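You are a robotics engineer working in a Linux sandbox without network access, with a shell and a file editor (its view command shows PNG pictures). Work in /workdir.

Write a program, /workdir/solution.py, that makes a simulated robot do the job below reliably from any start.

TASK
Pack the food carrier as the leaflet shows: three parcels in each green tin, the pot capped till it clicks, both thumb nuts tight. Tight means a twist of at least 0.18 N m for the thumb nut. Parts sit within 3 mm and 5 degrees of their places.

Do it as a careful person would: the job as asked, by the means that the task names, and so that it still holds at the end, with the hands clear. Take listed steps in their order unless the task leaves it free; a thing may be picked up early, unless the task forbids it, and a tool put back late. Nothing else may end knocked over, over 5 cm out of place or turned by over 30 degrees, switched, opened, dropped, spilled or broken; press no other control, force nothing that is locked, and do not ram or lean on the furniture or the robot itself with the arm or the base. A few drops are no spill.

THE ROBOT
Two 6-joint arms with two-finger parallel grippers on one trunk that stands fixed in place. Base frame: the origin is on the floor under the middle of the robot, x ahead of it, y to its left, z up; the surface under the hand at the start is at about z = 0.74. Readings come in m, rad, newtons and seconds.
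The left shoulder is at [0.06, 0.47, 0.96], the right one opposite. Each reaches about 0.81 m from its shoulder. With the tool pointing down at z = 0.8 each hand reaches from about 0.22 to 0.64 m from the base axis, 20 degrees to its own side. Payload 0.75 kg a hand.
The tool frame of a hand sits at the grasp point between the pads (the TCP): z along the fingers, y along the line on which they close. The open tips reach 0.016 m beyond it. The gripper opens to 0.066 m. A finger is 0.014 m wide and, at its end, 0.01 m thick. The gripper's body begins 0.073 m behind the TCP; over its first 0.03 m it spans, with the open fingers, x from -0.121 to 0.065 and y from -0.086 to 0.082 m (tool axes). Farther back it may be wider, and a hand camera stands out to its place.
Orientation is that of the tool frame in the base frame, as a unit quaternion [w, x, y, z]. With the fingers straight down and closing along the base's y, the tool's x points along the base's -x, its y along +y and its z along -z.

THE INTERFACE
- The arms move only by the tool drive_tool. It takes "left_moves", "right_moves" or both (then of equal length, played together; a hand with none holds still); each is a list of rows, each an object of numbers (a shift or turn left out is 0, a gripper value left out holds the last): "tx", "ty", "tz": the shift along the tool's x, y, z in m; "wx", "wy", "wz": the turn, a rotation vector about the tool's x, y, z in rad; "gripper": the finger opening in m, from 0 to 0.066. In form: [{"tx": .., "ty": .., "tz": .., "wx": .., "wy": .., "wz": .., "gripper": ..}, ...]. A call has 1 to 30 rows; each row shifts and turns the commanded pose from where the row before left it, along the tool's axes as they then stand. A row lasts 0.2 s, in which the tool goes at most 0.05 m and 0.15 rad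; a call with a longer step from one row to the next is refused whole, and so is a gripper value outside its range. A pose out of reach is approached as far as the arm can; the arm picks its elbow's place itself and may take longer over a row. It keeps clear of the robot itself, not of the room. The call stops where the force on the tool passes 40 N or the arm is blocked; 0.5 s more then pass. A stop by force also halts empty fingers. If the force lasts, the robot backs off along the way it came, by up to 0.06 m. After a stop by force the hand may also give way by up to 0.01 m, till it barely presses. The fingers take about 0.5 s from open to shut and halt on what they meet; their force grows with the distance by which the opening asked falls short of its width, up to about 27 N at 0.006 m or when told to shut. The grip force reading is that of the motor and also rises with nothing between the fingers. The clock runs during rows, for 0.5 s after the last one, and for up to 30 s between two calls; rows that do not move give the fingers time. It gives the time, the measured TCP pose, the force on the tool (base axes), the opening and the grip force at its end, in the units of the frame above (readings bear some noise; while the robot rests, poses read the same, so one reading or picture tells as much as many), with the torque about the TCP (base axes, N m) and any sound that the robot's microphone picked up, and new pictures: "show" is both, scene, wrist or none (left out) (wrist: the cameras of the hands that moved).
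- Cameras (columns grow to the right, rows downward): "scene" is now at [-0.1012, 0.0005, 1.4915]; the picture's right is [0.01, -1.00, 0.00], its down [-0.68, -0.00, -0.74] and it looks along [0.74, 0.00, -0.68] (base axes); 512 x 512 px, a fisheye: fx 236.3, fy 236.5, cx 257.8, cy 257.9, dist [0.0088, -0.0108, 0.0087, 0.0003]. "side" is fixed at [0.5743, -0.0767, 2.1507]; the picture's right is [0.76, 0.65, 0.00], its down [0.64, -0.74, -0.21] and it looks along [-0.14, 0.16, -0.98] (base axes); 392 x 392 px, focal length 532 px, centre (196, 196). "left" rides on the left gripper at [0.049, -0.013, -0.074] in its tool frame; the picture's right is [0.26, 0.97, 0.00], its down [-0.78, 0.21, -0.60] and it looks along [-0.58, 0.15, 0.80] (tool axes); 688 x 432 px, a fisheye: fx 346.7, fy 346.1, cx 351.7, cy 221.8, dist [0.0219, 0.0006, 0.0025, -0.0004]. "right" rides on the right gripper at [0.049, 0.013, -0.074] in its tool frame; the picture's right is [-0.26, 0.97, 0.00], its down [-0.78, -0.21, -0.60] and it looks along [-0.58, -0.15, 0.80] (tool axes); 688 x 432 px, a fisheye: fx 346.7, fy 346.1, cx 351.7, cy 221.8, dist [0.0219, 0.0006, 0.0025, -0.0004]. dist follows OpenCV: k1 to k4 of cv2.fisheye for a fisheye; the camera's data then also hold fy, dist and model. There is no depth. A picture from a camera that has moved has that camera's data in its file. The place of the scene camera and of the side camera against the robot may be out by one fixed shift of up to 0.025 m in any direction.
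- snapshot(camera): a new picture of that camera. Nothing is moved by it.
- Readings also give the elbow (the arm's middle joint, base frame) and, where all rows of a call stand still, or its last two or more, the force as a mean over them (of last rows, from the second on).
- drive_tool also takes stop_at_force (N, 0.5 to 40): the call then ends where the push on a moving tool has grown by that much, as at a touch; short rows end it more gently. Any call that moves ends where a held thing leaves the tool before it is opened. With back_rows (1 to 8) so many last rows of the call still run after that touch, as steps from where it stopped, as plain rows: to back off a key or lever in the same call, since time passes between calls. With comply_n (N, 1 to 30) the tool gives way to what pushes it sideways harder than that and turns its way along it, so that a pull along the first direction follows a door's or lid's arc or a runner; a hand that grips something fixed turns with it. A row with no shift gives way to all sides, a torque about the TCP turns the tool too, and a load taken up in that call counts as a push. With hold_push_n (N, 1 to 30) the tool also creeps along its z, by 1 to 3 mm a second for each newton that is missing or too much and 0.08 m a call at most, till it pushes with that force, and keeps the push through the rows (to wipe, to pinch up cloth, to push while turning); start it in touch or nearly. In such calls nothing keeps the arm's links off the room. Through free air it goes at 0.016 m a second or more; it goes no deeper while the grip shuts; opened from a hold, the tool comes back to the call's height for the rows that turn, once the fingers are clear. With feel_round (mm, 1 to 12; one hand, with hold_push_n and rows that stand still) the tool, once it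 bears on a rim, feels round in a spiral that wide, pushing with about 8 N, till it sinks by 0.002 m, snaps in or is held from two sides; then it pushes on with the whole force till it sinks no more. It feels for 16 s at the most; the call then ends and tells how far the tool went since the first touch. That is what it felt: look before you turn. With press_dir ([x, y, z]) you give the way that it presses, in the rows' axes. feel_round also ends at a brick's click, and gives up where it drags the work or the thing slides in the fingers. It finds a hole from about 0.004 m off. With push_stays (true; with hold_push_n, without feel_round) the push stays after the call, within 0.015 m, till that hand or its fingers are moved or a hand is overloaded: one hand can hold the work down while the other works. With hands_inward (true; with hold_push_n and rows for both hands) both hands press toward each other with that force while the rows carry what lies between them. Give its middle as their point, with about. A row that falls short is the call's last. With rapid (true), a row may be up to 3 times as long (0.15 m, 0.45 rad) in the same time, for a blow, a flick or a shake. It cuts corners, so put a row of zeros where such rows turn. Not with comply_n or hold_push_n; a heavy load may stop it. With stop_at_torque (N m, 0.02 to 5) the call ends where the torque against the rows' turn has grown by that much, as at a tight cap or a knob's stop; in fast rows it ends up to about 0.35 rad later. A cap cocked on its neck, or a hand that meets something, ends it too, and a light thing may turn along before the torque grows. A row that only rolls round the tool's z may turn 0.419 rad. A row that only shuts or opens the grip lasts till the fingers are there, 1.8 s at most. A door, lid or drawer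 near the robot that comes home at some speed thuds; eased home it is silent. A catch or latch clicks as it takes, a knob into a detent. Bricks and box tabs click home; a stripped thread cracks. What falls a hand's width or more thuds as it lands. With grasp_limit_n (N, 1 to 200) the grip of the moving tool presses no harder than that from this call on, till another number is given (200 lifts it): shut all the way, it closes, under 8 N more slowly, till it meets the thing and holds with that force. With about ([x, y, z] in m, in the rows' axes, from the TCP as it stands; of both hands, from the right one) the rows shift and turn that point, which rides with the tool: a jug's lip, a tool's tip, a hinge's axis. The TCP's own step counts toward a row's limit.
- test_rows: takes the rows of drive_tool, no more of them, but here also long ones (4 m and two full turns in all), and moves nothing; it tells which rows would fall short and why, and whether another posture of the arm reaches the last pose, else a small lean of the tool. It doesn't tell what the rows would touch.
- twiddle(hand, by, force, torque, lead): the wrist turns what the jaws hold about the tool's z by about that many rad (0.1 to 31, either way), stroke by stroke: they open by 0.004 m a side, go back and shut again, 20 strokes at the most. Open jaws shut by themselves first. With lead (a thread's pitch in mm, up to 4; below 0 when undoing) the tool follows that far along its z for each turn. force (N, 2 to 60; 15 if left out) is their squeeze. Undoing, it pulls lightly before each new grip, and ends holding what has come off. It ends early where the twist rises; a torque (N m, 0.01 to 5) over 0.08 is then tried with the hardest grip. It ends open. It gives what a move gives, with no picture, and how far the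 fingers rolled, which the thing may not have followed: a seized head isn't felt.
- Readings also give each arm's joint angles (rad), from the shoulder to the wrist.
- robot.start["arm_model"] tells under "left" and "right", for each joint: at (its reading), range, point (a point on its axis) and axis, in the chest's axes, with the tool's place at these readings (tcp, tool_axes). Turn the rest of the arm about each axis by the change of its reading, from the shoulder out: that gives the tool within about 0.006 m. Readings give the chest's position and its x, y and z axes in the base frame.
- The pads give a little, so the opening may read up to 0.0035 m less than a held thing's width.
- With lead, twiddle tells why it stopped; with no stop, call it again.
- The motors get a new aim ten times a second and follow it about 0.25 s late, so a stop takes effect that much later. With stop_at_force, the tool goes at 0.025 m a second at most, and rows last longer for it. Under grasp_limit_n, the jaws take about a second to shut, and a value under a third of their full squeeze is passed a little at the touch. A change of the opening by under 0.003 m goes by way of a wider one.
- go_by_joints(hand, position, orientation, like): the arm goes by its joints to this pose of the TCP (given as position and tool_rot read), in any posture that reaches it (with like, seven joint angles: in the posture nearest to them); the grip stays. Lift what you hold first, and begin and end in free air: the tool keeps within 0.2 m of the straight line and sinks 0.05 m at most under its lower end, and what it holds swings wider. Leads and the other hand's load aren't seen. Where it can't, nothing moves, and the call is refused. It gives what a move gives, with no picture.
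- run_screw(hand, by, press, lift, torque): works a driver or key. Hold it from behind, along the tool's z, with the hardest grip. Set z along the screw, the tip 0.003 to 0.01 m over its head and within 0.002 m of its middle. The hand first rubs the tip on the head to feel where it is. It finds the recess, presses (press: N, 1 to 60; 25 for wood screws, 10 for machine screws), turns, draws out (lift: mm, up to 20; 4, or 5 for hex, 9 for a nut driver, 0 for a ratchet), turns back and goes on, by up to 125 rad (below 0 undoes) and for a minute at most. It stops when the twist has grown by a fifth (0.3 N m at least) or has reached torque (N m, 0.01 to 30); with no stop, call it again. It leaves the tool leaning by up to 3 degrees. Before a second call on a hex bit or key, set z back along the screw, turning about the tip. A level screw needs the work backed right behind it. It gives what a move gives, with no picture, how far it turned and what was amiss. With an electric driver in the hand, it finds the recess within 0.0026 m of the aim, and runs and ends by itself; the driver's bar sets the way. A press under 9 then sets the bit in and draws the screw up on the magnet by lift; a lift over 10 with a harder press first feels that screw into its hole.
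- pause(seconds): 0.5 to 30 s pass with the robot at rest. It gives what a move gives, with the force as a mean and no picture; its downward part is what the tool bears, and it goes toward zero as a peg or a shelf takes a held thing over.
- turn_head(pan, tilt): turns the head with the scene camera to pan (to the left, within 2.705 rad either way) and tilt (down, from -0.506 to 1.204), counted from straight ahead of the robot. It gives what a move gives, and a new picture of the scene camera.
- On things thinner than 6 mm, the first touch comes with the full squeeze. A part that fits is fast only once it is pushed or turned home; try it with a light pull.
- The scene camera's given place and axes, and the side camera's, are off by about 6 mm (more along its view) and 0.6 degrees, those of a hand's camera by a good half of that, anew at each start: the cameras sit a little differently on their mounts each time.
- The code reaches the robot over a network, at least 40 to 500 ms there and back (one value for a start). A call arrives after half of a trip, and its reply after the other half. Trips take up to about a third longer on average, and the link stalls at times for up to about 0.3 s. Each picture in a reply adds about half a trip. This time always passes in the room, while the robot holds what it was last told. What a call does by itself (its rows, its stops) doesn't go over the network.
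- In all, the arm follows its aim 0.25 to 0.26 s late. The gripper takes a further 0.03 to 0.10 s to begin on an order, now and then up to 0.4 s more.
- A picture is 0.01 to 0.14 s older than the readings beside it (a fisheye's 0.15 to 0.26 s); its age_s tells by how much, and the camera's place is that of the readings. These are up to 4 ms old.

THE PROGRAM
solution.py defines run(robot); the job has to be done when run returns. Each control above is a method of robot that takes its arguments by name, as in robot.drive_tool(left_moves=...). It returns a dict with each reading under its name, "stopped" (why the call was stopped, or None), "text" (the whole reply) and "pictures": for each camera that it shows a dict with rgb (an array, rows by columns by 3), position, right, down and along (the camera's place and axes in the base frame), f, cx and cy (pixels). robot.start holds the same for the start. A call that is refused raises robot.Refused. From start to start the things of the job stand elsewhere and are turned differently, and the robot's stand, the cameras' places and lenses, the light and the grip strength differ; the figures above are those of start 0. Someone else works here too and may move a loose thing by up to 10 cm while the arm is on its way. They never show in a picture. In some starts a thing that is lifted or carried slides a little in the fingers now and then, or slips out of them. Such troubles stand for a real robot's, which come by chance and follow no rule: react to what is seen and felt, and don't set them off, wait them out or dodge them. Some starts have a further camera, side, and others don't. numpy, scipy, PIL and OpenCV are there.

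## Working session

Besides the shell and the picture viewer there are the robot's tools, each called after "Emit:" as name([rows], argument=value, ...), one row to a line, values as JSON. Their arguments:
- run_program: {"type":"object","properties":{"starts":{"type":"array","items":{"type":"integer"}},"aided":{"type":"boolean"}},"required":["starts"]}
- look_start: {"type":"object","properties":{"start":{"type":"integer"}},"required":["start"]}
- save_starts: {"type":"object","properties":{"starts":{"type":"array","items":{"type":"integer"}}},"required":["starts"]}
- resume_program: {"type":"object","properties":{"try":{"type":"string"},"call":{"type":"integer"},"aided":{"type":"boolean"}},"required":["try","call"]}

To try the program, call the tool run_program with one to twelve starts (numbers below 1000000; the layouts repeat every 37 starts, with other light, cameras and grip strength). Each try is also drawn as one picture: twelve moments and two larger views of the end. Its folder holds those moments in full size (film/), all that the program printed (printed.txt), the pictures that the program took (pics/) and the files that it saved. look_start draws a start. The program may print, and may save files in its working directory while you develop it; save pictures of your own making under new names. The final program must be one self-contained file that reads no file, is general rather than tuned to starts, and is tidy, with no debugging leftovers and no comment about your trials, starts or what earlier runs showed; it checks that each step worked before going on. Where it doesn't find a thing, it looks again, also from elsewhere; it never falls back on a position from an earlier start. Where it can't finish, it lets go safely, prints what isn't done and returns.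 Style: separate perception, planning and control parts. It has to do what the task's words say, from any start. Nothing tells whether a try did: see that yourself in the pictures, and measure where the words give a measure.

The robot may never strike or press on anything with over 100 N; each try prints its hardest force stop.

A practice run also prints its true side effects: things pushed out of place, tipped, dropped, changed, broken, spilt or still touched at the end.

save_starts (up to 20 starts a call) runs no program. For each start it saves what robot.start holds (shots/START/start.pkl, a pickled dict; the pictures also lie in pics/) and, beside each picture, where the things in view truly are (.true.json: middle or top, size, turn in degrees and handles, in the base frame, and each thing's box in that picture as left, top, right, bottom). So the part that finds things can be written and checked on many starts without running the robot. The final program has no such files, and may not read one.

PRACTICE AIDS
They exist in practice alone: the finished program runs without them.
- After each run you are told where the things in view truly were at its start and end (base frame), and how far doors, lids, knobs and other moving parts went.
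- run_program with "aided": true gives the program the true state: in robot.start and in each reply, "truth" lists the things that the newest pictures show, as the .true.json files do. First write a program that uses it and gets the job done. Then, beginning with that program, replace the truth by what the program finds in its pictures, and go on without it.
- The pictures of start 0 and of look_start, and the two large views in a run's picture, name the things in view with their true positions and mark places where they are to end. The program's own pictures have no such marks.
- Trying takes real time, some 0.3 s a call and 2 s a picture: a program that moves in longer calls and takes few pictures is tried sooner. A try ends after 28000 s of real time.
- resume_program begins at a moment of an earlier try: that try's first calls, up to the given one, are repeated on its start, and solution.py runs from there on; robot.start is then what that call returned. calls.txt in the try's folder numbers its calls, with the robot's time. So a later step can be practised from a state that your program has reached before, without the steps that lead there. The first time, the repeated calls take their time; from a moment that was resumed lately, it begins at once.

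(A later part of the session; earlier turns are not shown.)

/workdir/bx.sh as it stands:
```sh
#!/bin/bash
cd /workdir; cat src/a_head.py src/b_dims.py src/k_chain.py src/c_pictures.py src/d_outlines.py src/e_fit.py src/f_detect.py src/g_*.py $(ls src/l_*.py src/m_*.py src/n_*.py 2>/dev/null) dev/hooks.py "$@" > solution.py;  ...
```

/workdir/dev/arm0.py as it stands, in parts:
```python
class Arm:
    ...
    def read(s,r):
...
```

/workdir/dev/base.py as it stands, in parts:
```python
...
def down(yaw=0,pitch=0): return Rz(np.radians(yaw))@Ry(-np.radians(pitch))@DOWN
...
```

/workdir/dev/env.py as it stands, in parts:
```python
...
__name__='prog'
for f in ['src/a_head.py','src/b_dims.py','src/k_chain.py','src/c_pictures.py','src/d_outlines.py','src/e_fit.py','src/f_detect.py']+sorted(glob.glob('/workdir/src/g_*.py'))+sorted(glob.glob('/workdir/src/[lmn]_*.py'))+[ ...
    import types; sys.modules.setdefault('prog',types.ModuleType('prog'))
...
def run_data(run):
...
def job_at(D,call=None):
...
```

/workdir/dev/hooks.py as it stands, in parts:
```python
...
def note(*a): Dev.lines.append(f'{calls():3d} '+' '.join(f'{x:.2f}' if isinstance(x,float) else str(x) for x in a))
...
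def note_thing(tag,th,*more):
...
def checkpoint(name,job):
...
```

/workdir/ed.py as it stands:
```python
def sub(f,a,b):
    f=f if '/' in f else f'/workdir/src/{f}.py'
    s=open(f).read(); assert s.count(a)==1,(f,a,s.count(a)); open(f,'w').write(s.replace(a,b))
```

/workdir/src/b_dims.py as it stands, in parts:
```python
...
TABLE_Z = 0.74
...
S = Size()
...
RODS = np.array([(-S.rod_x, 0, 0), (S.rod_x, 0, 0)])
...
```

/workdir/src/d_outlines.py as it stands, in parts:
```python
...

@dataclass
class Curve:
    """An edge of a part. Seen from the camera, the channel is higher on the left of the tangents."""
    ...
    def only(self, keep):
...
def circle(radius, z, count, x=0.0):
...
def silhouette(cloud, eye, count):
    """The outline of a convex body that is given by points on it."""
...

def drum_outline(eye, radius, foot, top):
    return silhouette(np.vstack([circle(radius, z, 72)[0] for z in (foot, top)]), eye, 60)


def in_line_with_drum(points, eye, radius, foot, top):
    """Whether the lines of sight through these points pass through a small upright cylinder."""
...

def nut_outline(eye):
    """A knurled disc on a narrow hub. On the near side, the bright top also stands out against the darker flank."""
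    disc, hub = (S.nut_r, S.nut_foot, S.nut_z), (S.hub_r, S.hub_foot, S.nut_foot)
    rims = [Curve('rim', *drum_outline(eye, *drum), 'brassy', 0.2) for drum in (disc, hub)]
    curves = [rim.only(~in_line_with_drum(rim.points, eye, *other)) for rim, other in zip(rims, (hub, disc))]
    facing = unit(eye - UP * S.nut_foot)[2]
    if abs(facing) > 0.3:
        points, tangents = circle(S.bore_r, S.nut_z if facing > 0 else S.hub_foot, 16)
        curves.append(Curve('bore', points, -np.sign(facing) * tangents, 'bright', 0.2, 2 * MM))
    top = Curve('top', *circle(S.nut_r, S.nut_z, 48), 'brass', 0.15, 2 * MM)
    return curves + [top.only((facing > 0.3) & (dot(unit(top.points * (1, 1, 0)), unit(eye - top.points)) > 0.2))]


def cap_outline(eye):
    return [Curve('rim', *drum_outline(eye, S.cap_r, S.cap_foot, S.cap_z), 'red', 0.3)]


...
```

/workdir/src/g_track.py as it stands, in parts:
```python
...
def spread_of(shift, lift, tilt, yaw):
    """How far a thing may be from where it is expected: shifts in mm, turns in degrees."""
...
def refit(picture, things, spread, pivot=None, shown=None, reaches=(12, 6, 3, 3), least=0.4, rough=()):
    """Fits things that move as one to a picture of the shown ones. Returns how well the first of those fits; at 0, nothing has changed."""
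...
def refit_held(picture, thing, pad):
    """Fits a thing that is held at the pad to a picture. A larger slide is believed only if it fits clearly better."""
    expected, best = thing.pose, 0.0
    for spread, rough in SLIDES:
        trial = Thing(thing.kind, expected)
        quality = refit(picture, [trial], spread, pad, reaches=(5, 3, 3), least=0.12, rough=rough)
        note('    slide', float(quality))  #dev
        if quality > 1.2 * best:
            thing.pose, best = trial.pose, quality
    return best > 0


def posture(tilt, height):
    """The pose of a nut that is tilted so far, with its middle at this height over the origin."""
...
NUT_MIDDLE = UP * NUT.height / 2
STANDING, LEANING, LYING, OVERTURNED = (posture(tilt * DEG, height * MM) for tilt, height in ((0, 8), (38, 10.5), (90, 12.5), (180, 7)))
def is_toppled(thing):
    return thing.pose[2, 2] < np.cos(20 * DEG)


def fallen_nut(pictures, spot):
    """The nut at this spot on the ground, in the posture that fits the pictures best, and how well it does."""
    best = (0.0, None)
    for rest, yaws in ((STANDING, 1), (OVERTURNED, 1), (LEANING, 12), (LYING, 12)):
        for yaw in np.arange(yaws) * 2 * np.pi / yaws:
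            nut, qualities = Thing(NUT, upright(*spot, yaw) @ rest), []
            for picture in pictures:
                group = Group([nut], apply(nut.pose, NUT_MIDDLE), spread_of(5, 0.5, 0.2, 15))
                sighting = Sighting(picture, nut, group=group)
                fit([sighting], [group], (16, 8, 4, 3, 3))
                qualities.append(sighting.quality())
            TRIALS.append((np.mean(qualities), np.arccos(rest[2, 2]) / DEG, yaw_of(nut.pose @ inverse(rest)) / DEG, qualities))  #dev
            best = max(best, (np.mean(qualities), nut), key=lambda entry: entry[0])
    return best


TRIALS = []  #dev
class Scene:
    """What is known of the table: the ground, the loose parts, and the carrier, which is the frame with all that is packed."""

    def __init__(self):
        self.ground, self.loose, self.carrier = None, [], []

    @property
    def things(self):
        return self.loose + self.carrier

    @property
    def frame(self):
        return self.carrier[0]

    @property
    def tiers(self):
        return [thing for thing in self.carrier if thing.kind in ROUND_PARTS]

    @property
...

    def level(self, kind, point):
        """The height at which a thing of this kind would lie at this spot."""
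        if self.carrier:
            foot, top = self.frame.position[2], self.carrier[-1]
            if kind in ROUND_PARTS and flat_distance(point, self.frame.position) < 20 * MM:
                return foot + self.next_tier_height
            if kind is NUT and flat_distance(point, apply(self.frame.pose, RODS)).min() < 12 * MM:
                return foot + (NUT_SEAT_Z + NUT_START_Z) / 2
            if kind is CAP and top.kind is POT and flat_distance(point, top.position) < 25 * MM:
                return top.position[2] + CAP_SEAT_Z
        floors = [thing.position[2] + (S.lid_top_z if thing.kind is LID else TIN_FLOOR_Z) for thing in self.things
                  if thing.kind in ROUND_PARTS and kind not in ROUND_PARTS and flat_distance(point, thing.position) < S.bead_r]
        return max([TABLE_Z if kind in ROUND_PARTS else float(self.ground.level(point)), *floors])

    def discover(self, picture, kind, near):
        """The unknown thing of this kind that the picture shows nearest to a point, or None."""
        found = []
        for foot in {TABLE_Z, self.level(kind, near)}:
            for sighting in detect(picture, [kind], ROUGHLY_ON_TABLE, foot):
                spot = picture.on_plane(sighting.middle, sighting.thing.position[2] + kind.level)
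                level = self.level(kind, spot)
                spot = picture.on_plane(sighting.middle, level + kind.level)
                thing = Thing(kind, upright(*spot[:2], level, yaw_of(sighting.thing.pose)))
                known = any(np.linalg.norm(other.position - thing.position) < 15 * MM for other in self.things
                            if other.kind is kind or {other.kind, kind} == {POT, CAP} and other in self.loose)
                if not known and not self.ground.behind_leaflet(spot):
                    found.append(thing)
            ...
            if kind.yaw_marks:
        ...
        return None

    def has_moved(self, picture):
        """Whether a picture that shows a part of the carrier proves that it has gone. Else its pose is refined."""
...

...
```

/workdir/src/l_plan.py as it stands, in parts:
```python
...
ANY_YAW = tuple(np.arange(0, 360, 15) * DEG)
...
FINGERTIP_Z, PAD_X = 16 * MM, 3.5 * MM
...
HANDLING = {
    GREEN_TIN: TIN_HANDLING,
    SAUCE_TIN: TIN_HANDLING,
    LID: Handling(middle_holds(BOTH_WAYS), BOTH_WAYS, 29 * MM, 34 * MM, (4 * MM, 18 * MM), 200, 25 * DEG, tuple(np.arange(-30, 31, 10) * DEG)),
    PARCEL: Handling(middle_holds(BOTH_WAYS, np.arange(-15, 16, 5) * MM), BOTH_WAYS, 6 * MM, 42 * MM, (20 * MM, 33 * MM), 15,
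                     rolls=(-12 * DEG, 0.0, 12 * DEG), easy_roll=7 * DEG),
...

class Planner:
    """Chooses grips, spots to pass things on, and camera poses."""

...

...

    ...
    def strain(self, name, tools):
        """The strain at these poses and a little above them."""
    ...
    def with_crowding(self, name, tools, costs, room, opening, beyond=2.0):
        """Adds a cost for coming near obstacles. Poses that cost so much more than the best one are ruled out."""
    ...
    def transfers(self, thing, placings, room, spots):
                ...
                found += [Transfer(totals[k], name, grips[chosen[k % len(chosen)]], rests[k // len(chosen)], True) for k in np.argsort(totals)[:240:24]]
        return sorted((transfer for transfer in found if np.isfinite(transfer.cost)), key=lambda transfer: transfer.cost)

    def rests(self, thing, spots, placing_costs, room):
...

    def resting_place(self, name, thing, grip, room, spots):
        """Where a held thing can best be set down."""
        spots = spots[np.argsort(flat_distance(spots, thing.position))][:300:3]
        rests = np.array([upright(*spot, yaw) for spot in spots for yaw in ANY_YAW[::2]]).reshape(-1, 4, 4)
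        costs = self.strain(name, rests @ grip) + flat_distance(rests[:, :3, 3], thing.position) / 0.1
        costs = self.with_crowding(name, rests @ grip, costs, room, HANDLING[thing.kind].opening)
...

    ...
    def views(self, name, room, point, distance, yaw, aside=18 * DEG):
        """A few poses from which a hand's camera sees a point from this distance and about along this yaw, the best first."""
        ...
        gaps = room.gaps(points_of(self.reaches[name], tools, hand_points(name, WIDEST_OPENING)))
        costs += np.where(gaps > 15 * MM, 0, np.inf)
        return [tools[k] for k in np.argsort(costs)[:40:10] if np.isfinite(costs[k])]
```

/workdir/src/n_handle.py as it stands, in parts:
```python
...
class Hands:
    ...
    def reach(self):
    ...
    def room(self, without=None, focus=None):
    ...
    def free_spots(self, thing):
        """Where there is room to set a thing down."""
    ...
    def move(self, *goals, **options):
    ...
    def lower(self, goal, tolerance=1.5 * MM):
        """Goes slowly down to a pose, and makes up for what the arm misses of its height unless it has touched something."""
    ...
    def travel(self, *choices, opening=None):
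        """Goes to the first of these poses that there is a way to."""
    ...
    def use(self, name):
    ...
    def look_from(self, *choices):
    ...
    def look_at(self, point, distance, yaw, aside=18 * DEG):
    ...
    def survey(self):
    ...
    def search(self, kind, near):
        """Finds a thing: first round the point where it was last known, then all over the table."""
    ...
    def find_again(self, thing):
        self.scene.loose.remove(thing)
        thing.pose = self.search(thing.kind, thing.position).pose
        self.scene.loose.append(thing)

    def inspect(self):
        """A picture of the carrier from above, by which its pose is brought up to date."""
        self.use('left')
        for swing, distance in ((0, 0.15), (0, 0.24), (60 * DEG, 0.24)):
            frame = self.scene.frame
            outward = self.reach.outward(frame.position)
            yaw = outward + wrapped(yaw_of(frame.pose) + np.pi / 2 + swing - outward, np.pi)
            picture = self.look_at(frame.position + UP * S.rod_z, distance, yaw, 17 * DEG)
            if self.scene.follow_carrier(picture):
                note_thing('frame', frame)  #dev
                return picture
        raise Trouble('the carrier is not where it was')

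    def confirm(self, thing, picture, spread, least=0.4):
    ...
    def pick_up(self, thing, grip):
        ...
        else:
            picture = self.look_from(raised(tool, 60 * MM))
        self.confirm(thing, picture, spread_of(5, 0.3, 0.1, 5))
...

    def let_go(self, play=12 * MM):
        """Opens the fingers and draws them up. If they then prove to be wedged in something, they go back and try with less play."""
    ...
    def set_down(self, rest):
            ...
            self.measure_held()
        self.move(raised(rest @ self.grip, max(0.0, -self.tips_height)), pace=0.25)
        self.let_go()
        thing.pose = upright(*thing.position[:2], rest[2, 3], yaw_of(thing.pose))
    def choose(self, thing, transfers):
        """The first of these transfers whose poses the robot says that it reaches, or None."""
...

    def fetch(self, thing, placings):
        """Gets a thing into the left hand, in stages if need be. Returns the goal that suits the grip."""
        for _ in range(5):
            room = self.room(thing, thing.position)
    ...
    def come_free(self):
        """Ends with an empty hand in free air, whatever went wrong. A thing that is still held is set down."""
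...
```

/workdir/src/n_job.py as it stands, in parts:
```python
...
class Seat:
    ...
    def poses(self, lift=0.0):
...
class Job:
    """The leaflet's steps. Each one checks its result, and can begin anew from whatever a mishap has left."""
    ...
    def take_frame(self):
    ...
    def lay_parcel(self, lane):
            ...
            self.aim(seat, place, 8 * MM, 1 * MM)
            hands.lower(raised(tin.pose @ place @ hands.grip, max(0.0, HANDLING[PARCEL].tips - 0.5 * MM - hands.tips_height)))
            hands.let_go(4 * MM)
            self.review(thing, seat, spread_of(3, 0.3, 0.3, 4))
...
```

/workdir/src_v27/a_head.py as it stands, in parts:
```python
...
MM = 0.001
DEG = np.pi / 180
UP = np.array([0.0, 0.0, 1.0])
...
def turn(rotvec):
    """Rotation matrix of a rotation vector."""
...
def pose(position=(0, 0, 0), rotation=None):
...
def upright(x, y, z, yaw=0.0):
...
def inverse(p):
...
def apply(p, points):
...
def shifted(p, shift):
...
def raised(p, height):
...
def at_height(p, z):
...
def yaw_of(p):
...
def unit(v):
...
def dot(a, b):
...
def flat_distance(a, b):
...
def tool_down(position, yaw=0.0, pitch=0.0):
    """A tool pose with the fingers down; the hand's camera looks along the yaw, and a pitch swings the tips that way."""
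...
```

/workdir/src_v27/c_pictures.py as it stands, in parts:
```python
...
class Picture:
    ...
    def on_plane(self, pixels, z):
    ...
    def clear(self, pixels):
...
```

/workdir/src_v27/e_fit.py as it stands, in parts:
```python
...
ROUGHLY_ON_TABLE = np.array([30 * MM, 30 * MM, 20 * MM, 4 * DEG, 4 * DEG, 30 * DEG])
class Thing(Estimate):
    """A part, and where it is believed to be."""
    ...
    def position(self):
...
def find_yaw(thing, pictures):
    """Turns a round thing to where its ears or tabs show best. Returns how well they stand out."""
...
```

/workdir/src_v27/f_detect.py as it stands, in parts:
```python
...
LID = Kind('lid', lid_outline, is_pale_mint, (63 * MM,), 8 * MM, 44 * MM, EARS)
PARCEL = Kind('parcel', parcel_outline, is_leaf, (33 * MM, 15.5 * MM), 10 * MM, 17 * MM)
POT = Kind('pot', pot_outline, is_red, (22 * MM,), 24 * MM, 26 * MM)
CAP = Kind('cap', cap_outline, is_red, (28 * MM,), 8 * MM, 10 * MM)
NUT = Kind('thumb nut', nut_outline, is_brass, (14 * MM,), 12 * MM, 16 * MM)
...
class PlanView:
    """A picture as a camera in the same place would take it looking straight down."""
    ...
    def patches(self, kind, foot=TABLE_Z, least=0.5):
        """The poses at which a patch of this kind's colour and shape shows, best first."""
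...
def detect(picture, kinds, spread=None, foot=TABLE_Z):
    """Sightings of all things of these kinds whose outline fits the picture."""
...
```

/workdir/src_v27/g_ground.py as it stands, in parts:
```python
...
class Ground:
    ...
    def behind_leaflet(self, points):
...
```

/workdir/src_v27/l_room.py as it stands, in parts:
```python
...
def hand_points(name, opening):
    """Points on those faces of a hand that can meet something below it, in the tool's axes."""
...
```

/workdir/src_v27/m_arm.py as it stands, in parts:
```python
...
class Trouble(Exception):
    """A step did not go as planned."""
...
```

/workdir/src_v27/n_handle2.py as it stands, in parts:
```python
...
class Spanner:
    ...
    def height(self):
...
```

View /workdir/v/a.png

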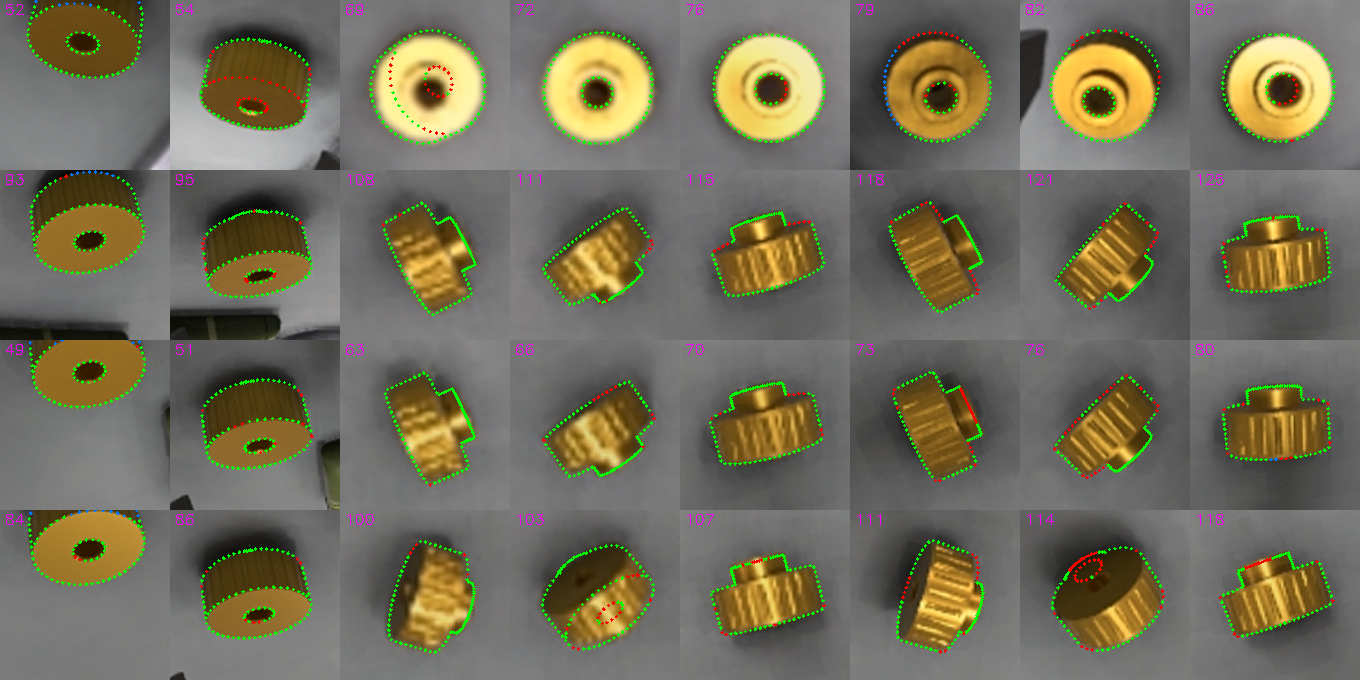

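```bash
cd /workdir && cat > /tmp/e.py <<'E'
import sys; sys.path.insert(0,'/workdir')
from ed import sub
sub('d_outlines','''def drum_outline(eye, radius, foot, top):
    return silhouette(np.vstack([circle(radius, z, 72)[0] for z in (foot, top)]), eye, 60)
''','''def drum_outline(eye, radius, foot, top, count=60):
    return silhouette(np.vstack([circle(radius, z, 72)[0] for z in (foot, top)]), eye, count)
''')
s=open('/workdir/src/d_outlines.py').read(); i=s.index('def nut_outline'); j=s.index('def cap_outline')
open('/workdir/src/d_outlines.py','w').write(s[:i]+'''def nut_outline(eye):
    """A knurled disc on a narrow hub. From above, the bright top also stands out against the darker flank on the near side."""
    disc, hub, facing = (S.nut_r, S.nut_foot, S.nut_z), (S.hub_r, S.hub_foot, S.nut_foot), unit(eye - UP * S.nut_foot)[2]
    rim, (points, tangents) = Curve('rim', *drum_outline(eye, *disc), 'brassy', 0.2), circle(S.bore_r, S.nut_z if facing > 0 else S.hub_foot, 16)
    bore = [Curve('bore', points, -np.sign(facing) * tangents, 'bright', 0.2, 2 * MM)] if abs(facing) > 0.3 else []
    if facing > 0.4:
        top = Curve('top', *circle(S.nut_r, S.nut_z, 48), 'brass', 0.15, 2 * MM)
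        return [rim, top.only(dot(unit(top.points * (1, 1, 0)), unit(eye - top.points)) > 0.2), *bore]
    neck = Curve('rim', *drum_outline(eye, *hub, 36), 'brassy', 0.2)
    return [rim.only(~in_line_with_drum(rim.points, eye, *hub)), neck.only(~in_line_with_drum(neck.points, eye, *disc)), *bore]


'''+s[j:])
s=open('/workdir/src/g_track.py').read(); i=s.index('    def discover'); j=s.index('    def has_moved')
open('/workdir/src/g_track.py','w').write(s[:i]+'''    def unknown(self, picture, kind, pixels, yaws):
        """Things of this kind at these pixels, as far as they are not known already."""
        things = []
        for pixel, yaw in zip(pixels, yaws):
            level = self.level(kind, picture.on_plane(pixel, TABLE_Z + kind.level))
            things.append(Thing(kind, upright(*picture.on_plane(pixel, level + kind.level)[:2], level, yaw)))
        return things

    def is_new(self, thing):
        alike = [other for other in self.things if other.kind is thing.kind or {other.kind, thing.kind} == {POT, CAP} and other in self.loose]
        return all(np.linalg.norm(other.position - thing.position) > 15 * MM for other in alike) and not self.ground.behind_leaflet(thing.position)

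    def discover(self, picture, kind, near):
        """The unknown thing of this kind that the picture shows nearest to a point, or None."""
        found, fallen = [], []
        for foot in {TABLE_Z, self.level(kind, near)}:
            for sighting in detect(picture, [kind], ROUGHLY_ON_TABLE, foot):
                level = self.level(kind, picture.on_plane(sighting.middle, sighting.thing.position[2] + kind.level))
                found.append(Thing(kind, upright(*picture.on_plane(sighting.middle, level + kind.level)[:2], level, yaw_of(sighting.thing.pose))))
            if kind is NUT:
                fallen += [Thing(NUT, at_height(guess, self.level(NUT, guess[:3, 3]))) for guess in PlanView(picture).patches(NUT, foot, 0.35)]
        for thing in sorted(filter(self.is_new, found), key=lambda thing: flat_distance(thing.position, near)):
            if kind.yaw_marks:
                find_yaw(thing, [picture])
            if refit(picture, [thing], spread_of(3, 0.5, 0.2, 5), reaches=(6, 3, 3)):
                return thing
        for thing in sorted(filter(self.is_new, fallen), key=lambda thing: flat_distance(thing.position, near))[:2]:
            quality, nut = fallen_nut([picture], thing.position)
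            if quality > 0.6:
                return nut
        return None

'''+s[j:])
s=open('/workdir/src/g_track.py').read(); i=s.index('    def unknown'); j=s.index('    def is_new')
open('/workdir/src/g_track.py','w').write(s[:i]+s[j:])
sub('g_track',"    best = (0.0, None)\n","    best = (-1.0, None)\n    TRIALS.clear()  #dev\n")
sub('g_track',"    return best\n\n\nTRIALS","    note('postures', {round(t[1]): round(float(t[0]), 2) for t in sorted(TRIALS, key=lambda t: t[0])})  #dev\n    return best\n\n\nTRIALS")
sub('l_plan','''@dataclass
class Transfer:''','''# Grips round the middle of a nut from all sides, which let the wrist turn it over about the closing line.
TURNING_PITCHES = np.tile(np.arange(-150, 151, 5) * DEG, 2)
TURNING_GRIPS = np.array([tool_down(NUT_MIDDLE, yaw, pitch) @ pose((-PAD_X, 0, 3 * MM - FINGERTIP_Z))
                          for yaw, pitch in zip(np.repeat(BOTH_WAYS, len(TURNING_PITCHES) // 2), TURNING_PITCHES)])


@dataclass
class Transfer:''')
s=open('/workdir/src/l_plan.py').read(); i=s.index('TURNING_PITCHES ='); j=s.index('@dataclass\nclass Transfer')
open('/workdir/src/l_plan.py','w').write(s[:i]+'''TURNING_GRIPS = np.array([tool_down(NUT_MIDDLE, yaw, pitch) @ pose((-PAD_X, 0, 3 * MM - FINGERTIP_Z))
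                          for yaw in BOTH_WAYS for pitch in np.arange(-150, 151, 5) * DEG])


def leaning(tools):
    """A cost for a hand's pitch, which is infinite where its body would come too near the table."""
    pitch = np.arctan2(-tools[..., 2, 0], -tools[..., 2, 2])
    return np.where((pitch > -41 * DEG) & (pitch < 51 * DEG), (pitch / (30 * DEG)) ** 2, np.inf)


'''+s[j:])
sub('l_plan','''    def resting_place(self, name, thing, grip, room, spots):
        """Where a held thing can best be set down."""
        spots = spots[np.argsort(flat_distance(spots, thing.position))][:300:3]
        rests = np.array([upright(*spot, yaw) for spot in spots for yaw in ANY_YAW[::2]]).reshape(-1, 4, 4)
''','''    def turnings(self, nut, room, spots):
        """Ways to set a toppled nut down upright, or else on its side and handy for that, the best first."""
        def effort(name, poses):
            return self.strain(name, poses[:, None] @ TURNING_GRIPS) + leaning(poses[:, None] @ TURNING_GRIPS)

        opening, spins = HANDLING[NUT].opening, np.array([upright(0, 0, 0, yaw) for yaw in (ANY_YAW if nut.pose[2, 2] < -0.7 else [0])])
        spots = spots[np.argsort(flat_distance(spots, nut.position))][:600:20]
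        places = np.array([upright(*spot, yaw) for spot in spots for yaw in ANY_YAW[::2]]).reshape(-1, 4, 4)
        onward = np.min([effort(name, places @ LYING)[:, np.isfinite(leaning(TURNING_GRIPS))].min(1) for name in self.reaches], 0)
        rests, onward = np.vstack([places, places @ LYING]), np.r_[np.zeros(len(places)), onward + 10]
        found = []
        for name in self.reaches:
            tools = (nut.pose @ spins[:, None] @ TURNING_GRIPS).reshape(-1, 4, 4)
            picks = self.with_crowding(name, tools, effort(name, nut.pose @ spins).ravel(), room, opening, np.inf).reshape(len(spins), -1)
            totals = effort(name, rests) + picks.min(0) + (onward + flat_distance(rests[:, :3, 3], nut.position) / 0.1)[:, None]
            totals = self.with_crowding(name, (rests[:, None] @ TURNING_GRIPS).reshape(-1, 4, 4), totals.ravel(), room, opening)
            for k in np.argsort(totals)[:60:6]:
                rest, grip = divmod(k, len(TURNING_GRIPS))
                spin = spins[picks[:, grip].argmin()]
                found.append(Transfer(totals[k], name, spin @ TURNING_GRIPS[grip], rests[rest] @ inverse(spin), True))
        return by_cost(found)

    def resting_place(self, name, thing, grip, room, spots):
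        """Where a held thing can best be set down."""
        spots = spots[np.argsort(flat_distance(spots, thing.position))][:300:3]
        way_up = pose(UP * 12 * MM, thing.pose[:3, :3]) @ pose(-NUT_MIDDLE) if is_toppled(thing) else pose()
        rests = np.array([upright(*spot, yaw) @ way_up for spot in spots for yaw in ANY_YAW[::2]]).reshape(-1, 4, 4)
''')
sub('l_plan','''        return sorted((transfer for transfer in found if np.isfinite(transfer.cost)), key=lambda transfer: transfer.cost)
''','''        return by_cost(found)
''')
sub('l_plan','''class Planner:''','''def by_cost(transfers):
    return sorted((transfer for transfer in transfers if np.isfinite(transfer.cost)), key=lambda transfer: transfer.cost)


class Planner:''')
sub('l_plan',"costs += np.where(gaps > 15 * MM, 0, np.inf)","costs += np.where((gaps > 15 * MM) & (tools[:, 2, 3] > TABLE_Z + 50 * MM), 0, np.inf)")
sub('g_track',"    return thing.pose[2, 2] < np.cos(20 * DEG)","    return thing.kind is NUT and thing.pose[2, 2] < np.cos(25 * DEG)")
sub('n_handle','''        self.scene.loose.remove(thing)
        thing.pose = self.search(thing.kind, thing.position).pose
        self.scene.loose.append(thing)
''','''        self.scene.loose.remove(thing)
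        try:
            thing.pose = self.search(thing.kind, thing.position).pose
        finally:
            self.scene.loose.append(thing)
        if thing.kind is NUT and not self.scene.is_at_rod(thing.position):
            self.examine(thing)

    def examine(self, nut):
        """Finds which way up a nut lies, by one look from above and one at a slant."""
        middle = apply(nut.pose, NUT_MIDDLE)
        outward = self.reach.outward(middle)
        slanting = [view for aside in (55, 35, 15) for view in self.planner.views(self.arm.name, self.room(), middle, 0.19, outward, aside * DEG)]
        pictures = [self.look_from(*slanting), self.look_at(middle, 0.16, outward + 70 * DEG)]
        nut.pose = fallen_nut(pictures, np.r_[middle[:2], self.scene.level(NUT, middle)])[1].pose
        note_thing('examined', nut, np.arccos(nut.pose[2, 2]) / DEG)  #dev
''')
sub('g_track','''            if kind is NUT and flat_distance(point, apply(self.frame.pose, RODS)).min() < 12 * MM:''','''            if kind is NUT and self.is_at_rod(point):''')
sub('g_track','''    def level(self, kind, point):''','''    def is_at_rod(self, point):
        return self.tiers[-1].kind is LID and flat_distance(point, apply(self.frame.pose, RODS)).min() < 12 * MM

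    def level(self, kind, point):''')
sub('n_handle',"picture = self.look_from(raised(tool, 60 * MM))","picture = self.look_from(raised(tool, 30 * MM) @ pose(-UP * 30 * MM))")
sub('n_handle','''        self.move(raised(rest @ self.grip, max(0.0, -self.tips_height)), pace=0.25)
''','''        self.move(self.clear_of(rest @ self.grip, self.scene.ground.level(rest[:3, 3])), pace=0.25)
''')
sub('n_handle','''    @property
    def tips_height(self):
        """How high the fingertips are over the held thing's foot."""
        return apply(self.grip, hand_points(self.arm.name, round(self.arm.opening, 3)))[:, 2].min()
''','''    def clear_of(self, tool, z):
        """The pose, raised as far as is needed to keep the hand above this height."""
        return raised(tool, max(0.0, z - apply(tool, hand_points(self.arm.name, round(self.arm.opening, 3)))[:, 2].min()))
''')
sub('n_job','''            hands.lower(raised(tin.pose @ place @ hands.grip, max(0.0, HANDLING[PARCEL].tips - 0.5 * MM - hands.tips_height)))
''','''            hands.lower(hands.clear_of(tin.pose @ place @ hands.grip, (tin.pose @ place)[2, 3] + HANDLING[PARCEL].tips - 0.5 * MM))
''')
sub('n_handle','''    def fetch(self, thing, placings):
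        """Gets a thing into the left hand, in stages if need be. Returns the goal that suits the grip."""
''','''    def stand_up(self, nut):
        """Turns a nut that has toppled upright, a quarter turn at a time."""
        for _ in range(4):
            transfer = self.choose(nut, self.planner.turnings(nut, self.room(nut), self.free_spots(nut)))
            if transfer is None:
                break
            note('turning', transfer.arm, transfer.cost, 'to', np.arccos(transfer.goal[2, 2]) / DEG, transfer.goal[:3, 3] * 1e3)  #dev
            self.pick_up(nut, transfer.grip)
            self.set_down(transfer.goal)
            self.find_again(nut)
            if not is_toppled(nut):
                return
        raise Trouble('the thumb nut cannot be stood upright')

    def fetch(self, thing, placings):
        """Gets a thing into the left hand, in stages if need be. Returns the goal that suits the grip."""
        if is_toppled(thing):
            self.stand_up(thing)
''')
E
python3 /tmp/e.py; cat > dev/tipnut.py <<'E'

def drop_nut(job,thing,tilt,height):
    h=job.hands; room=h.room(thing,thing.position); best=[]
    for name in h.planner.reaches:
        G=np.array([upright(0,0,0,y)@g for y in ANY_YAW for g in TURNING_GRIPS]); T=thing.pose@G
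        picks=h.planner.with_crowding(name,T,h.planner.strain(name,T)+leaning(T)+np.where(np.abs(T[:,2,0])>0.74,0,np.inf),room,0.042)
        for k in np.argsort(picks)[:4]:
            c=apply(thing.pose,NUT_MIDDLE)
            for yaw in np.arange(0,360,30)*DEG:
                goal=pose(c+UP*height,turn(UP*yaw)@turn(-unit(np.cross(-UP,T[k][:3,2]))*tilt))@shifted(thing.pose,-c)
                best.append((picks[k]+h.planner.with_crowding(name,(goal@G[k])[None],h.planner.strain(name,(goal@G[k])[None]),room,0.042)[0],name,G[k],goal))
    cost,name,grip,goal=min(best,key=lambda b:b[0]); note('lay',cost,name)
    h.use(name); h.pick_up(thing,grip); h.travel(raised(goal@h.grip,30*MM)); h.lower(goal@h.grip); h.let_go()
def body(robot):
    job=Job(robot); h=job.hands; h.survey(); job.take_frame(); checkpoint('surveyed',job); rng=np.random.default_rng(int(job.scene.frame.position[0]*1e6))
    for thing in [t for t in job.scene.loose if t.kind is NUT]*2:
        try:
            drop_nut(job,thing,rng.choice([40,60,90,90])*DEG,rng.choice([8,25,40])*MM); checkpoint('laid',job)
            h.find_again(thing)
            if is_toppled(thing): h.stand_up(thing)
        except (Trouble,Missing) as t:
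            note('TROUBLE',t)
            try: h.come_free(); h.find_again(thing); is_toppled(thing) and h.stand_up(thing)
            except (Trouble,Missing) as t: note('TROUBLE',t); h.come_free()
    checkpoint('end',job)
E
./bx.sh dev/tipnut.py; cat > /tmp/t.py <<'E'
exec(open('/workdir/dev/env.py').read())
D=run_data('29_211'); job=job_at(D); h=job.hands
nut=[t for t in job.scene.loose if t.kind is NUT][1]; p=nut.position.copy()
for rest in (LYING,OVERTURNED,LEANING):
  for x in (p[0],0.6,0.68):
    o=[]
    for yaw in (0,90,180,270):
        nut.pose=upright(x,p[1],TABLE_Z,yaw*DEG)@rest; t0=time.time(); T=h.planner.turnings(nut,h.room(nut),h.free_spots(nut))
        o.append(f'{T[0].arm[0]} {T[0].cost:.0f} to {np.arccos(T[0].goal[2,2].clip(-1,1))/DEG:.0f}' if T else 'none')
    print(round(np.arccos(rest[2,2])/DEG),round(x,2),o,'%.1fs'%(time.time()-t0))
E
export OMP_NUM_THREADS=1 OPENBLAS_NUM_THREADS=1; python3 /tmp/t.py; cat /tmp/l1 /tmp/l2 | sort -n | tail -21
```

```text
90 0.47 ['r 12 to 90', 'r 7 to 0', 'r 12 to 90', 'r 6 to 0'] 0.9s
90 0.6 ['r 14 to 90', 'r 15 to 90', 'r 7 to 0', 'r 6 to 0'] 0.9s
90 0.68 ['r 17 to 90', 'none', 'r 7 to 0', 'none'] 0.6s
180 0.47 ['r 17 to 90', 'r 17 to 90', 'r 17 to 90', 'r 17 to 90'] 0.8s
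180 0.6 ['r 19 to 90', 'r 19 to 90', 'r 19 to 90', 'r 19 to 90'] 1.2s
180 0.68 ['r 19 to 90', 'r 19 to 90', 'r 19 to 90', 'r 19 to 90'] 1.0s
38 0.47 ['r 1 to 0', 'r 1 to 0', 'r 1 to 0', 'r 1 to 0'] 1.3s
38 0.6 ['r 5 to 0', 'r 6 to 0', 'r 1 to 0', 'r 2 to 0'] 1.2s
38 0.68 ['r 16 to 90', 'none', 'r 4 to 0', 'none'] 0.9s
16 2s 
17 2s 
18 2s par:PULLl40^0D3 thu:l8^30D4
19 5s par:PULLl40^0D5 par:PULLr40^0D8
20 2s par:PULLl40^0D4 par:PULLr40^0D3 thu:PULLr60^15r6D3
21 3s par:PULLr40^0D3 par:PULLl40^0D3
22 3s lid:r6^35D1
23 3s par:PULLr140^40r12D3 thu:r8^30D3 thu:r9^35D3
24 5s par:r6^30D0 par:PULLr40^15r6D3 thu:r8^30D3
25 2s lid:r8^40D1
26 4s par:PULLl120^0D3
27 4s lid:D6^36
28 3s lid:D8^44
29 3s thu:r8^30D3
30 6s par:PULLr40^0D6
31 3s par:PULLr40^0D4
32 2s lid:l10^41D0 thu:r11^35D5
33 2s 
34 2s lid:l9^44D0 thu:r8^30D3
35 2s par:PULLl60^0D4
36 2s 
```

Emit:
run_program(starts=[213,214,215], aided=true)

```text
start 213: the program ran to its end; ended at 399 s after 200 calls; force stops 0; side effects: none; picture: runs/030_start213/film.png
truly, at the start (base frame, m): carrier frame middle [0.341, 0.141, 0.809], turned -104.0 degrees; ribbed tin middle [0.324, 0.386, 0.759], turned -90.0 degrees; steamed leaf parcel middle [0.355, 0.001, 0.749], turned 1.0 degrees; steamed leaf parcel middle [0.349, -0.073, 0.753], turned -94.0 degrees; steamed leaf parcel middle [0.599, -0.212, 0.749], turned -161.0 degrees; ribbed tin middle [0.509, 0.366, 0.759], turned 97.0 degrees; steamed leaf parcel middle [0.403, -0.1, 0.753], turned -88.0 degrees; steamed leaf parcel middle [0.655, -0.303, 0.749], turned -180.0 degrees; steamed leaf parcel middle [0.296, -0.268, 0.749], turned -3.0 degrees; sauce tin middle [0.515, 0.138, 0.759], turned -91.0 degrees; chilli paste pot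 middle [0.487, -0.216, 0.753], turned 0.0 degrees; carrier lid middle [0.536, -0.075, 0.762], turned -90.0 degrees; pot cap middle [0.539, -0.325, 0.745], turned -141.0 degrees; thumb nut middle [0.311, -0.322, 0.748], turned 75.0 degrees; thumb nut middle [0.3, -0.4, 0.748], turned -114.0 degrees; parcel tray middle [0.349, -0.12, 0.745], turned -90.0 degrees
truly, at the end (base frame, m): carrier frame middle [0.341, 0.141, 0.809], turned -104.0 degrees; ribbed tin middle [0.324, 0.386, 0.759], turned -90.0 degrees; steamed leaf parcel middle [0.355, 0.001, 0.749], turned 1.0 degrees; steamed leaf parcel middle [0.349, -0.073, 0.753], turned -94.0 degrees; steamed leaf parcel middle [0.599, -0.212, 0.749], turned -161.0 degrees; ribbed tin middle [0.509, 0.366, 0.759], turned 97.0 degrees; steamed leaf parcel middle [0.403, -0.1, 0.753], turned -88.0 degrees; steamed leaf parcel middle [0.655, -0.303, 0.749], turned -180.0 degrees; steamed leaf parcel middle [0.296, -0.268, 0.749], turned -3.0 degrees; sauce tin middle [0.515, 0.138, 0.759], turned -91.0 degrees; chilli paste pot middle [0.487, -0.216, 0.753], turned 0.0 degrees; carrier lid middle [0.536, -0.075, 0.762], turned -90.0 degrees; pot cap middle [0.539, -0.325, 0.745], turned -141.0 degrees; thumb nut middle [0.397, -0.336, 0.748], turned 68.0 degrees; thumb nut middle [0.3, -0.4, 0.748], turned -114.0 degrees; press cradle middle [0.35, -0.54, 0.748], turned -90.0 degrees

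start 214: the program ran to its end; ended at 372 s after 196 calls; force stops 0; side effects: none; picture: runs/030_start214/film.png
truly, at the start (base frame, m): carrier frame middle [0.333, 0.356, 0.809], turned -99.0 degrees; ribbed tin middle [0.302, 0.593, 0.759], turned -90.0 degrees; steamed leaf parcel middle [0.27, 0.136, 0.753], turned -81.0 degrees; steamed leaf parcel middle [0.371, 0.153, 0.753], turned 73.0 degrees; steamed leaf parcel middle [0.417, -0.036, 0.749], turned -177.0 degrees; ribbed tin middle [0.512, 0.595, 0.759], turned -162.0 degrees; steamed leaf parcel middle [0.28, 0.042, 0.753], turned -87.0 degrees; steamed leaf parcel middle [0.34, 0.049, 0.753], turned -80.0 degrees; steamed leaf parcel middle [0.293, -0.082, 0.749], turned 59.0 degrees; sauce tin middle [0.512, 0.344, 0.759], turned -85.0 degrees; chilli paste pot middle [0.465, -0.121, 0.753], turned 107.0 degrees; carrier lid middle [0.526, 0.109, 0.762], turned -95.0 degrees; pot cap middle [0.369, -0.201, 0.745], turned -169.0 degrees; thumb nut middle [0.64, -0.118, 0.748], turned -37.0 degrees; thumb nut middle [0.278, -0.182, 0.748], turned 120.0 degrees; parcel tray middle [0.334, 0.096, 0.745], turned -84.0 degrees
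truly, at the end (base frame, m): carrier frame middle [0.333, 0.356, 0.809], turned -99.0 degrees; ribbed tin middle [0.302, 0.593, 0.759], turned -90.0 degrees; steamed leaf parcel middle [0.27, 0.136, 0.753], turned -81.0 degrees; steamed leaf parcel middle [0.371, 0.153, 0.753], turned 73.0 degrees; steamed leaf parcel middle [0.417, -0.036, 0.749], turned -177.0 degrees; ribbed tin middle [0.512, 0.595, 0.759], turned -162.0 degrees; steamed leaf parcel middle [0.28, 0.042, 0.753], turned -87.0 degrees; steamed leaf parcel middle [0.34, 0.049, 0.753], turned -80.0 degrees; steamed leaf parcel middle [0.293, -0.082, 0.749], turned 59.0 degrees; sauce tin middle [0.512, 0.344, 0.759], turned -85.0 degrees; chilli paste pot middle [0.465, -0.121, 0.753], turned 107.0 degrees; carrier lid middle [0.526, 0.109, 0.762], turned -95.0 degrees; pot cap middle [0.369, -0.201, 0.745], turned -169.0 degrees; thumb nut middle [0.64, -0.118, 0.748], turned -37.0 degrees; thumb nut middle [0.337, -0.12, 0.748], turned 58.0 degrees; press cradle middle [0.35, -0.34, 0.748], turned -90.0 degrees

start 215: the program ran to its end; ended at 625 s after 342 calls; force stops 0; side effects: none; picture: runs/030_start215/film.png
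truly, at the start (base frame, m): carrier frame middle [0.297, 0.274, 0.809], turned -99.0 degrees; ribbed tin middle [0.3, 0.518, 0.759], turned 93.0 degrees; steamed leaf parcel middle [0.314, 0.098, 0.753], turned 56.0 degrees; steamed leaf parcel middle [0.3, -0.139, 0.749], turned 99.0 degrees; steamed leaf parcel middle [0.443, -0.066, 0.749], turned 156.0 degrees; ribbed tin middle [0.507, 0.55, 0.759], turned 40.0 degrees; steamed leaf parcel middle [0.226, -0.02, 0.753], turned -88.0 degrees; steamed leaf parcel middle [0.333, -0.026, 0.753], turned -146.0 degrees; steamed leaf parcel middle [0.556, -0.102, 0.749], turned -127.0 degrees; sauce tin middle [0.464, 0.295, 0.759], turned -90.0 degrees; chilli paste pot middle [0.227, -0.182, 0.753], turned -98.0 degrees; carrier lid middle [0.466, 0.072, 0.762], turned -90.0 degrees; pot cap middle [0.413, -0.23, 0.745], turned -66.0 degrees; thumb nut middle [0.382, -0.148, 0.748], turned 79.0 degrees; thumb nut middle [0.492, -0.228, 0.748], turned 107.0 degrees; parcel tray middle [0.282, 0.033, 0.745], turned -85.0 degrees
truly, at the end (base frame, m): carrier frame middle [0.297, 0.274, 0.809], turned -99.0 degrees; ribbed tin middle [0.3, 0.518, 0.759], turned 93.0 degrees; steamed leaf parcel middle [0.314, 0.098, 0.753], turned 56.0 degrees; steamed leaf parcel middle [0.3, -0.139, 0.749], turned 99.0 degrees; steamed leaf parcel middle [0.443, -0.066, 0.749], turned 156.0 degrees; ribbed tin middle [0.507, 0.55, 0.759], turned 40.0 degrees; steamed leaf parcel middle [0.226, -0.02, 0.753], turned -88.0 degrees; steamed leaf parcel middle [0.333, -0.026, 0.753], turned -146.0 degrees; steamed leaf parcel middle [0.556, -0.102, 0.749], turned -127.0 degrees; sauce tin middle [0.464, 0.295, 0.759], turned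 -90.0 degrees; chilli paste pot middle [0.227, -0.182, 0.753], turned -98.0 degrees; carrier lid middle [0.466, 0.072, 0.762], turned -90.0 degrees; pot cap middle [0.413, -0.23, 0.745], turned -66.0 degrees; thumb nut middle [0.345, -0.195, 0.748], turned 103.0 degrees; thumb nut middle [0.537, -0.255, 0.748], turned 103.0 degrees; press leg middle [0.454, -0.375, 0.79], turned -90.0 degrees
```

```bash
cd /workdir && for d in runs/030*; do echo $d; grep -h "examined\|TROUBLE\|turning\|Error\|line " $d/notes.txt | sed 's/thumb nut //; s/yaw [-0-9.]* tilt [0-9.]* //' | cut -c1-130;  done; grep -h -B1 "examined" runs/030*/notes.txt | grep postures | cut -c1-70
```

```text
runs/030_start213
 79 examined [ 310.3 -338.8  740. ] err [ 0.3 -2.8  0. ] yaw -11.3 truetilt 0 0.14
 81 TROUBLE the left arm cannot go there
 96 examined [ 299.1 -403.6  740. ] err [-0.9 -3.6 -0. ] yaw -60.4 truetilt 0 0.16
126 examined [ 309.3 -323.2  752.2] err [-2.6 -3.5  0.2] yaw 74.7 truetilt 90 90.05
128 turning right 14.29 to 90.00 [ 312.  -332.   752.5]
154 examined [ 311.5 -331.9  752.4] err [-0.6 -1.9  0.4] yaw -90.0 truetilt 90 90.18
156 turning right 7.53 to 0.00 [ 396. -336.  740.]
183 examined [ 396.6 -339.5  739.9] err [-0.4 -3.5 -0.1] yaw -67.8 truetilt 0 0.08
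185 TROUBLE the left arm cannot go there
200 examined [ 299.2 -403.6  739.9] err [-0.8 -3.6 -0.1] yaw -66.9 truetilt 0 0.19
runs/030_start214
 79 examined [ 284.8 -186.7  740. ] err [ 0.8  1.2 -0. ] yaw 12.4 truetilt 0 0.21
 81 TROUBLE the left arm cannot go there
 91 TROUBLE the left arm cannot go there
122 examined [ 298.  -159.5  754.7] err [ 1.   1.5 -1.3] yaw -62.9 truetilt 180 179.90
124 turning right 18.47 to 90.00 [ 342.9 -124.   752.5]
152 examined [ 341.5 -122.1  752.2] err [-1.3  2.   0.2] yaw -87.6 truetilt 90 90.18
154 turning right 7.86 to 0.00 [ 336. -120.  740.]
182 examined [ 337.4 -117.9  740. ] err [0.4 2.1 0. ] yaw -50.6 truetilt 0 0.18
184 TROUBLE the left arm cannot go there
194 TROUBLE the left arm cannot go there
runs/030_start215
 81 examined [ 520.4 -208.   752.3] err [3.2 2.  0.3] yaw -86.2 truetilt 90 89.94
 83 turning right 5.76 to 0.00 [ 516. -204.  740.]
115 examined [ 518.1 -208.8  739.9] err [ 3.1  4.2 -0.1] yaw -5.7 truetilt 0 0.17
142 examined [ 396.5 -163.   754.9] err [ 2.5  3.  -1.1] yaw -8.9 truetilt 180 179.93
144 turning right 18.95 to 90.00 [ 400.  -174.9  752.5]
172 examined [ 397.6 -175.1  752.4] err [1.6 4.8 0.4] yaw -88.9 truetilt 90 90.17
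174 turning right 7.46 to 0.00 [ 396. -168.  740.]
202 examined [ 398.  -166.5  740. ] err [ 2.   3.5 -0. ] yaw -60.5 truetilt 0 0.07
228 examined [ 543.8 -258.4  754.8] err [ 2.9  3.6 -1.2] yaw 33.8 truetilt 180 179.92
230 turning right 17.67 to 90.00 [ 536.  -257.1  752.5]
257 examined [ 538.3 -254.3  752.3] err [3.6 2.  0.3] yaw 66.9 truetilt 90 90.03
259 turning right 5.82 to 0.00 [ 540. -252.  740.]
286 examined [ 539.7 -250.2  740. ] err [ 2.7  4.8 -0. ] yaw 66.6 truetilt 0 0.09
313 examined [ 393.2 -164.5  752.4] err [4.4 2.  0.4] yaw -29.6 truetilt 90 90.00
315 turning right 8.06 to 0.00 [ 348. -192.  740.]
342 examined [ 347.5 -191.9  740. ] err [ 2.5  3.1 -0. ] yaw 87.7 truetilt 0 0.08
 79 postures {90: 0.39, 38: 0.52, 180: 0.57, 0: 0.81}
 96 postures {90: 0.44, 38: 0.51, 180: 0.57, 0: 0.78}
126 postures {90: 0.58, 38: 0.39, 180: 0.32, 0: 0.34}
154 postures {90: 0.71, 38: 0.31, 0: 0.26, 180: 0.34}
183 postures {90: 0.41, 38: 0.51, 180: 0.6, 0: 0.82}
200 postures {90: 0.44, 38: 0.51, 180: 0.55, 0: 0.75}
 79 postures {90: 0.43, 38: 0.5, 180: 0.53, 0: 0.81}
122 postures {90: 0.41, 38: 0.5, 0: 0.73, 180: 0.84}
152 postures {38: 0.32, 90: 0.67, 180: 0.24, 0: 0.29}
182 postures {90: 0.39, 38: 0.5, 180: 0.62, 0: 0.83}
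 81 postures {90: 0.67, 38: 0.33, 0: 0.31, 180: 0.36}
115 postures {90: 0.41, 38: 0.49, 180: 0.65, 0: 0.84}
142 postures {90: 0.41, 38: 0.48, 0: 0.75, 180: 0.88}
172 postures {38: 0.3, 90: 0.67, 180: 0.31, 0: 0.32}
202 postures {90: 0.43, 38: 0.52, 180: 0.39, 0: 0.83}
228 postures {90: 0.37, 38: 0.45, 0: 0.72, 180: 0.84}
257 postures {38: 0.35, 0: 0.25, 180: 0.27, 90: 0.69}
286 postures {90: 0.4, 38: 0.45, 180: 0.64, 0: 0.81}
313 postures {90: 0.75, 38: 0.34, 0: 0.31, 180: 0.39}
342 postures {90: 0.41, 38: 0.51, 180: 0.62, 0: 0.79}
```

```bash
cd /workdir && python3 -c "
from ed import sub
sub('g_track','(180, 7)','(180, 8)')"; ./bx.sh
```

```text
(no output)
```

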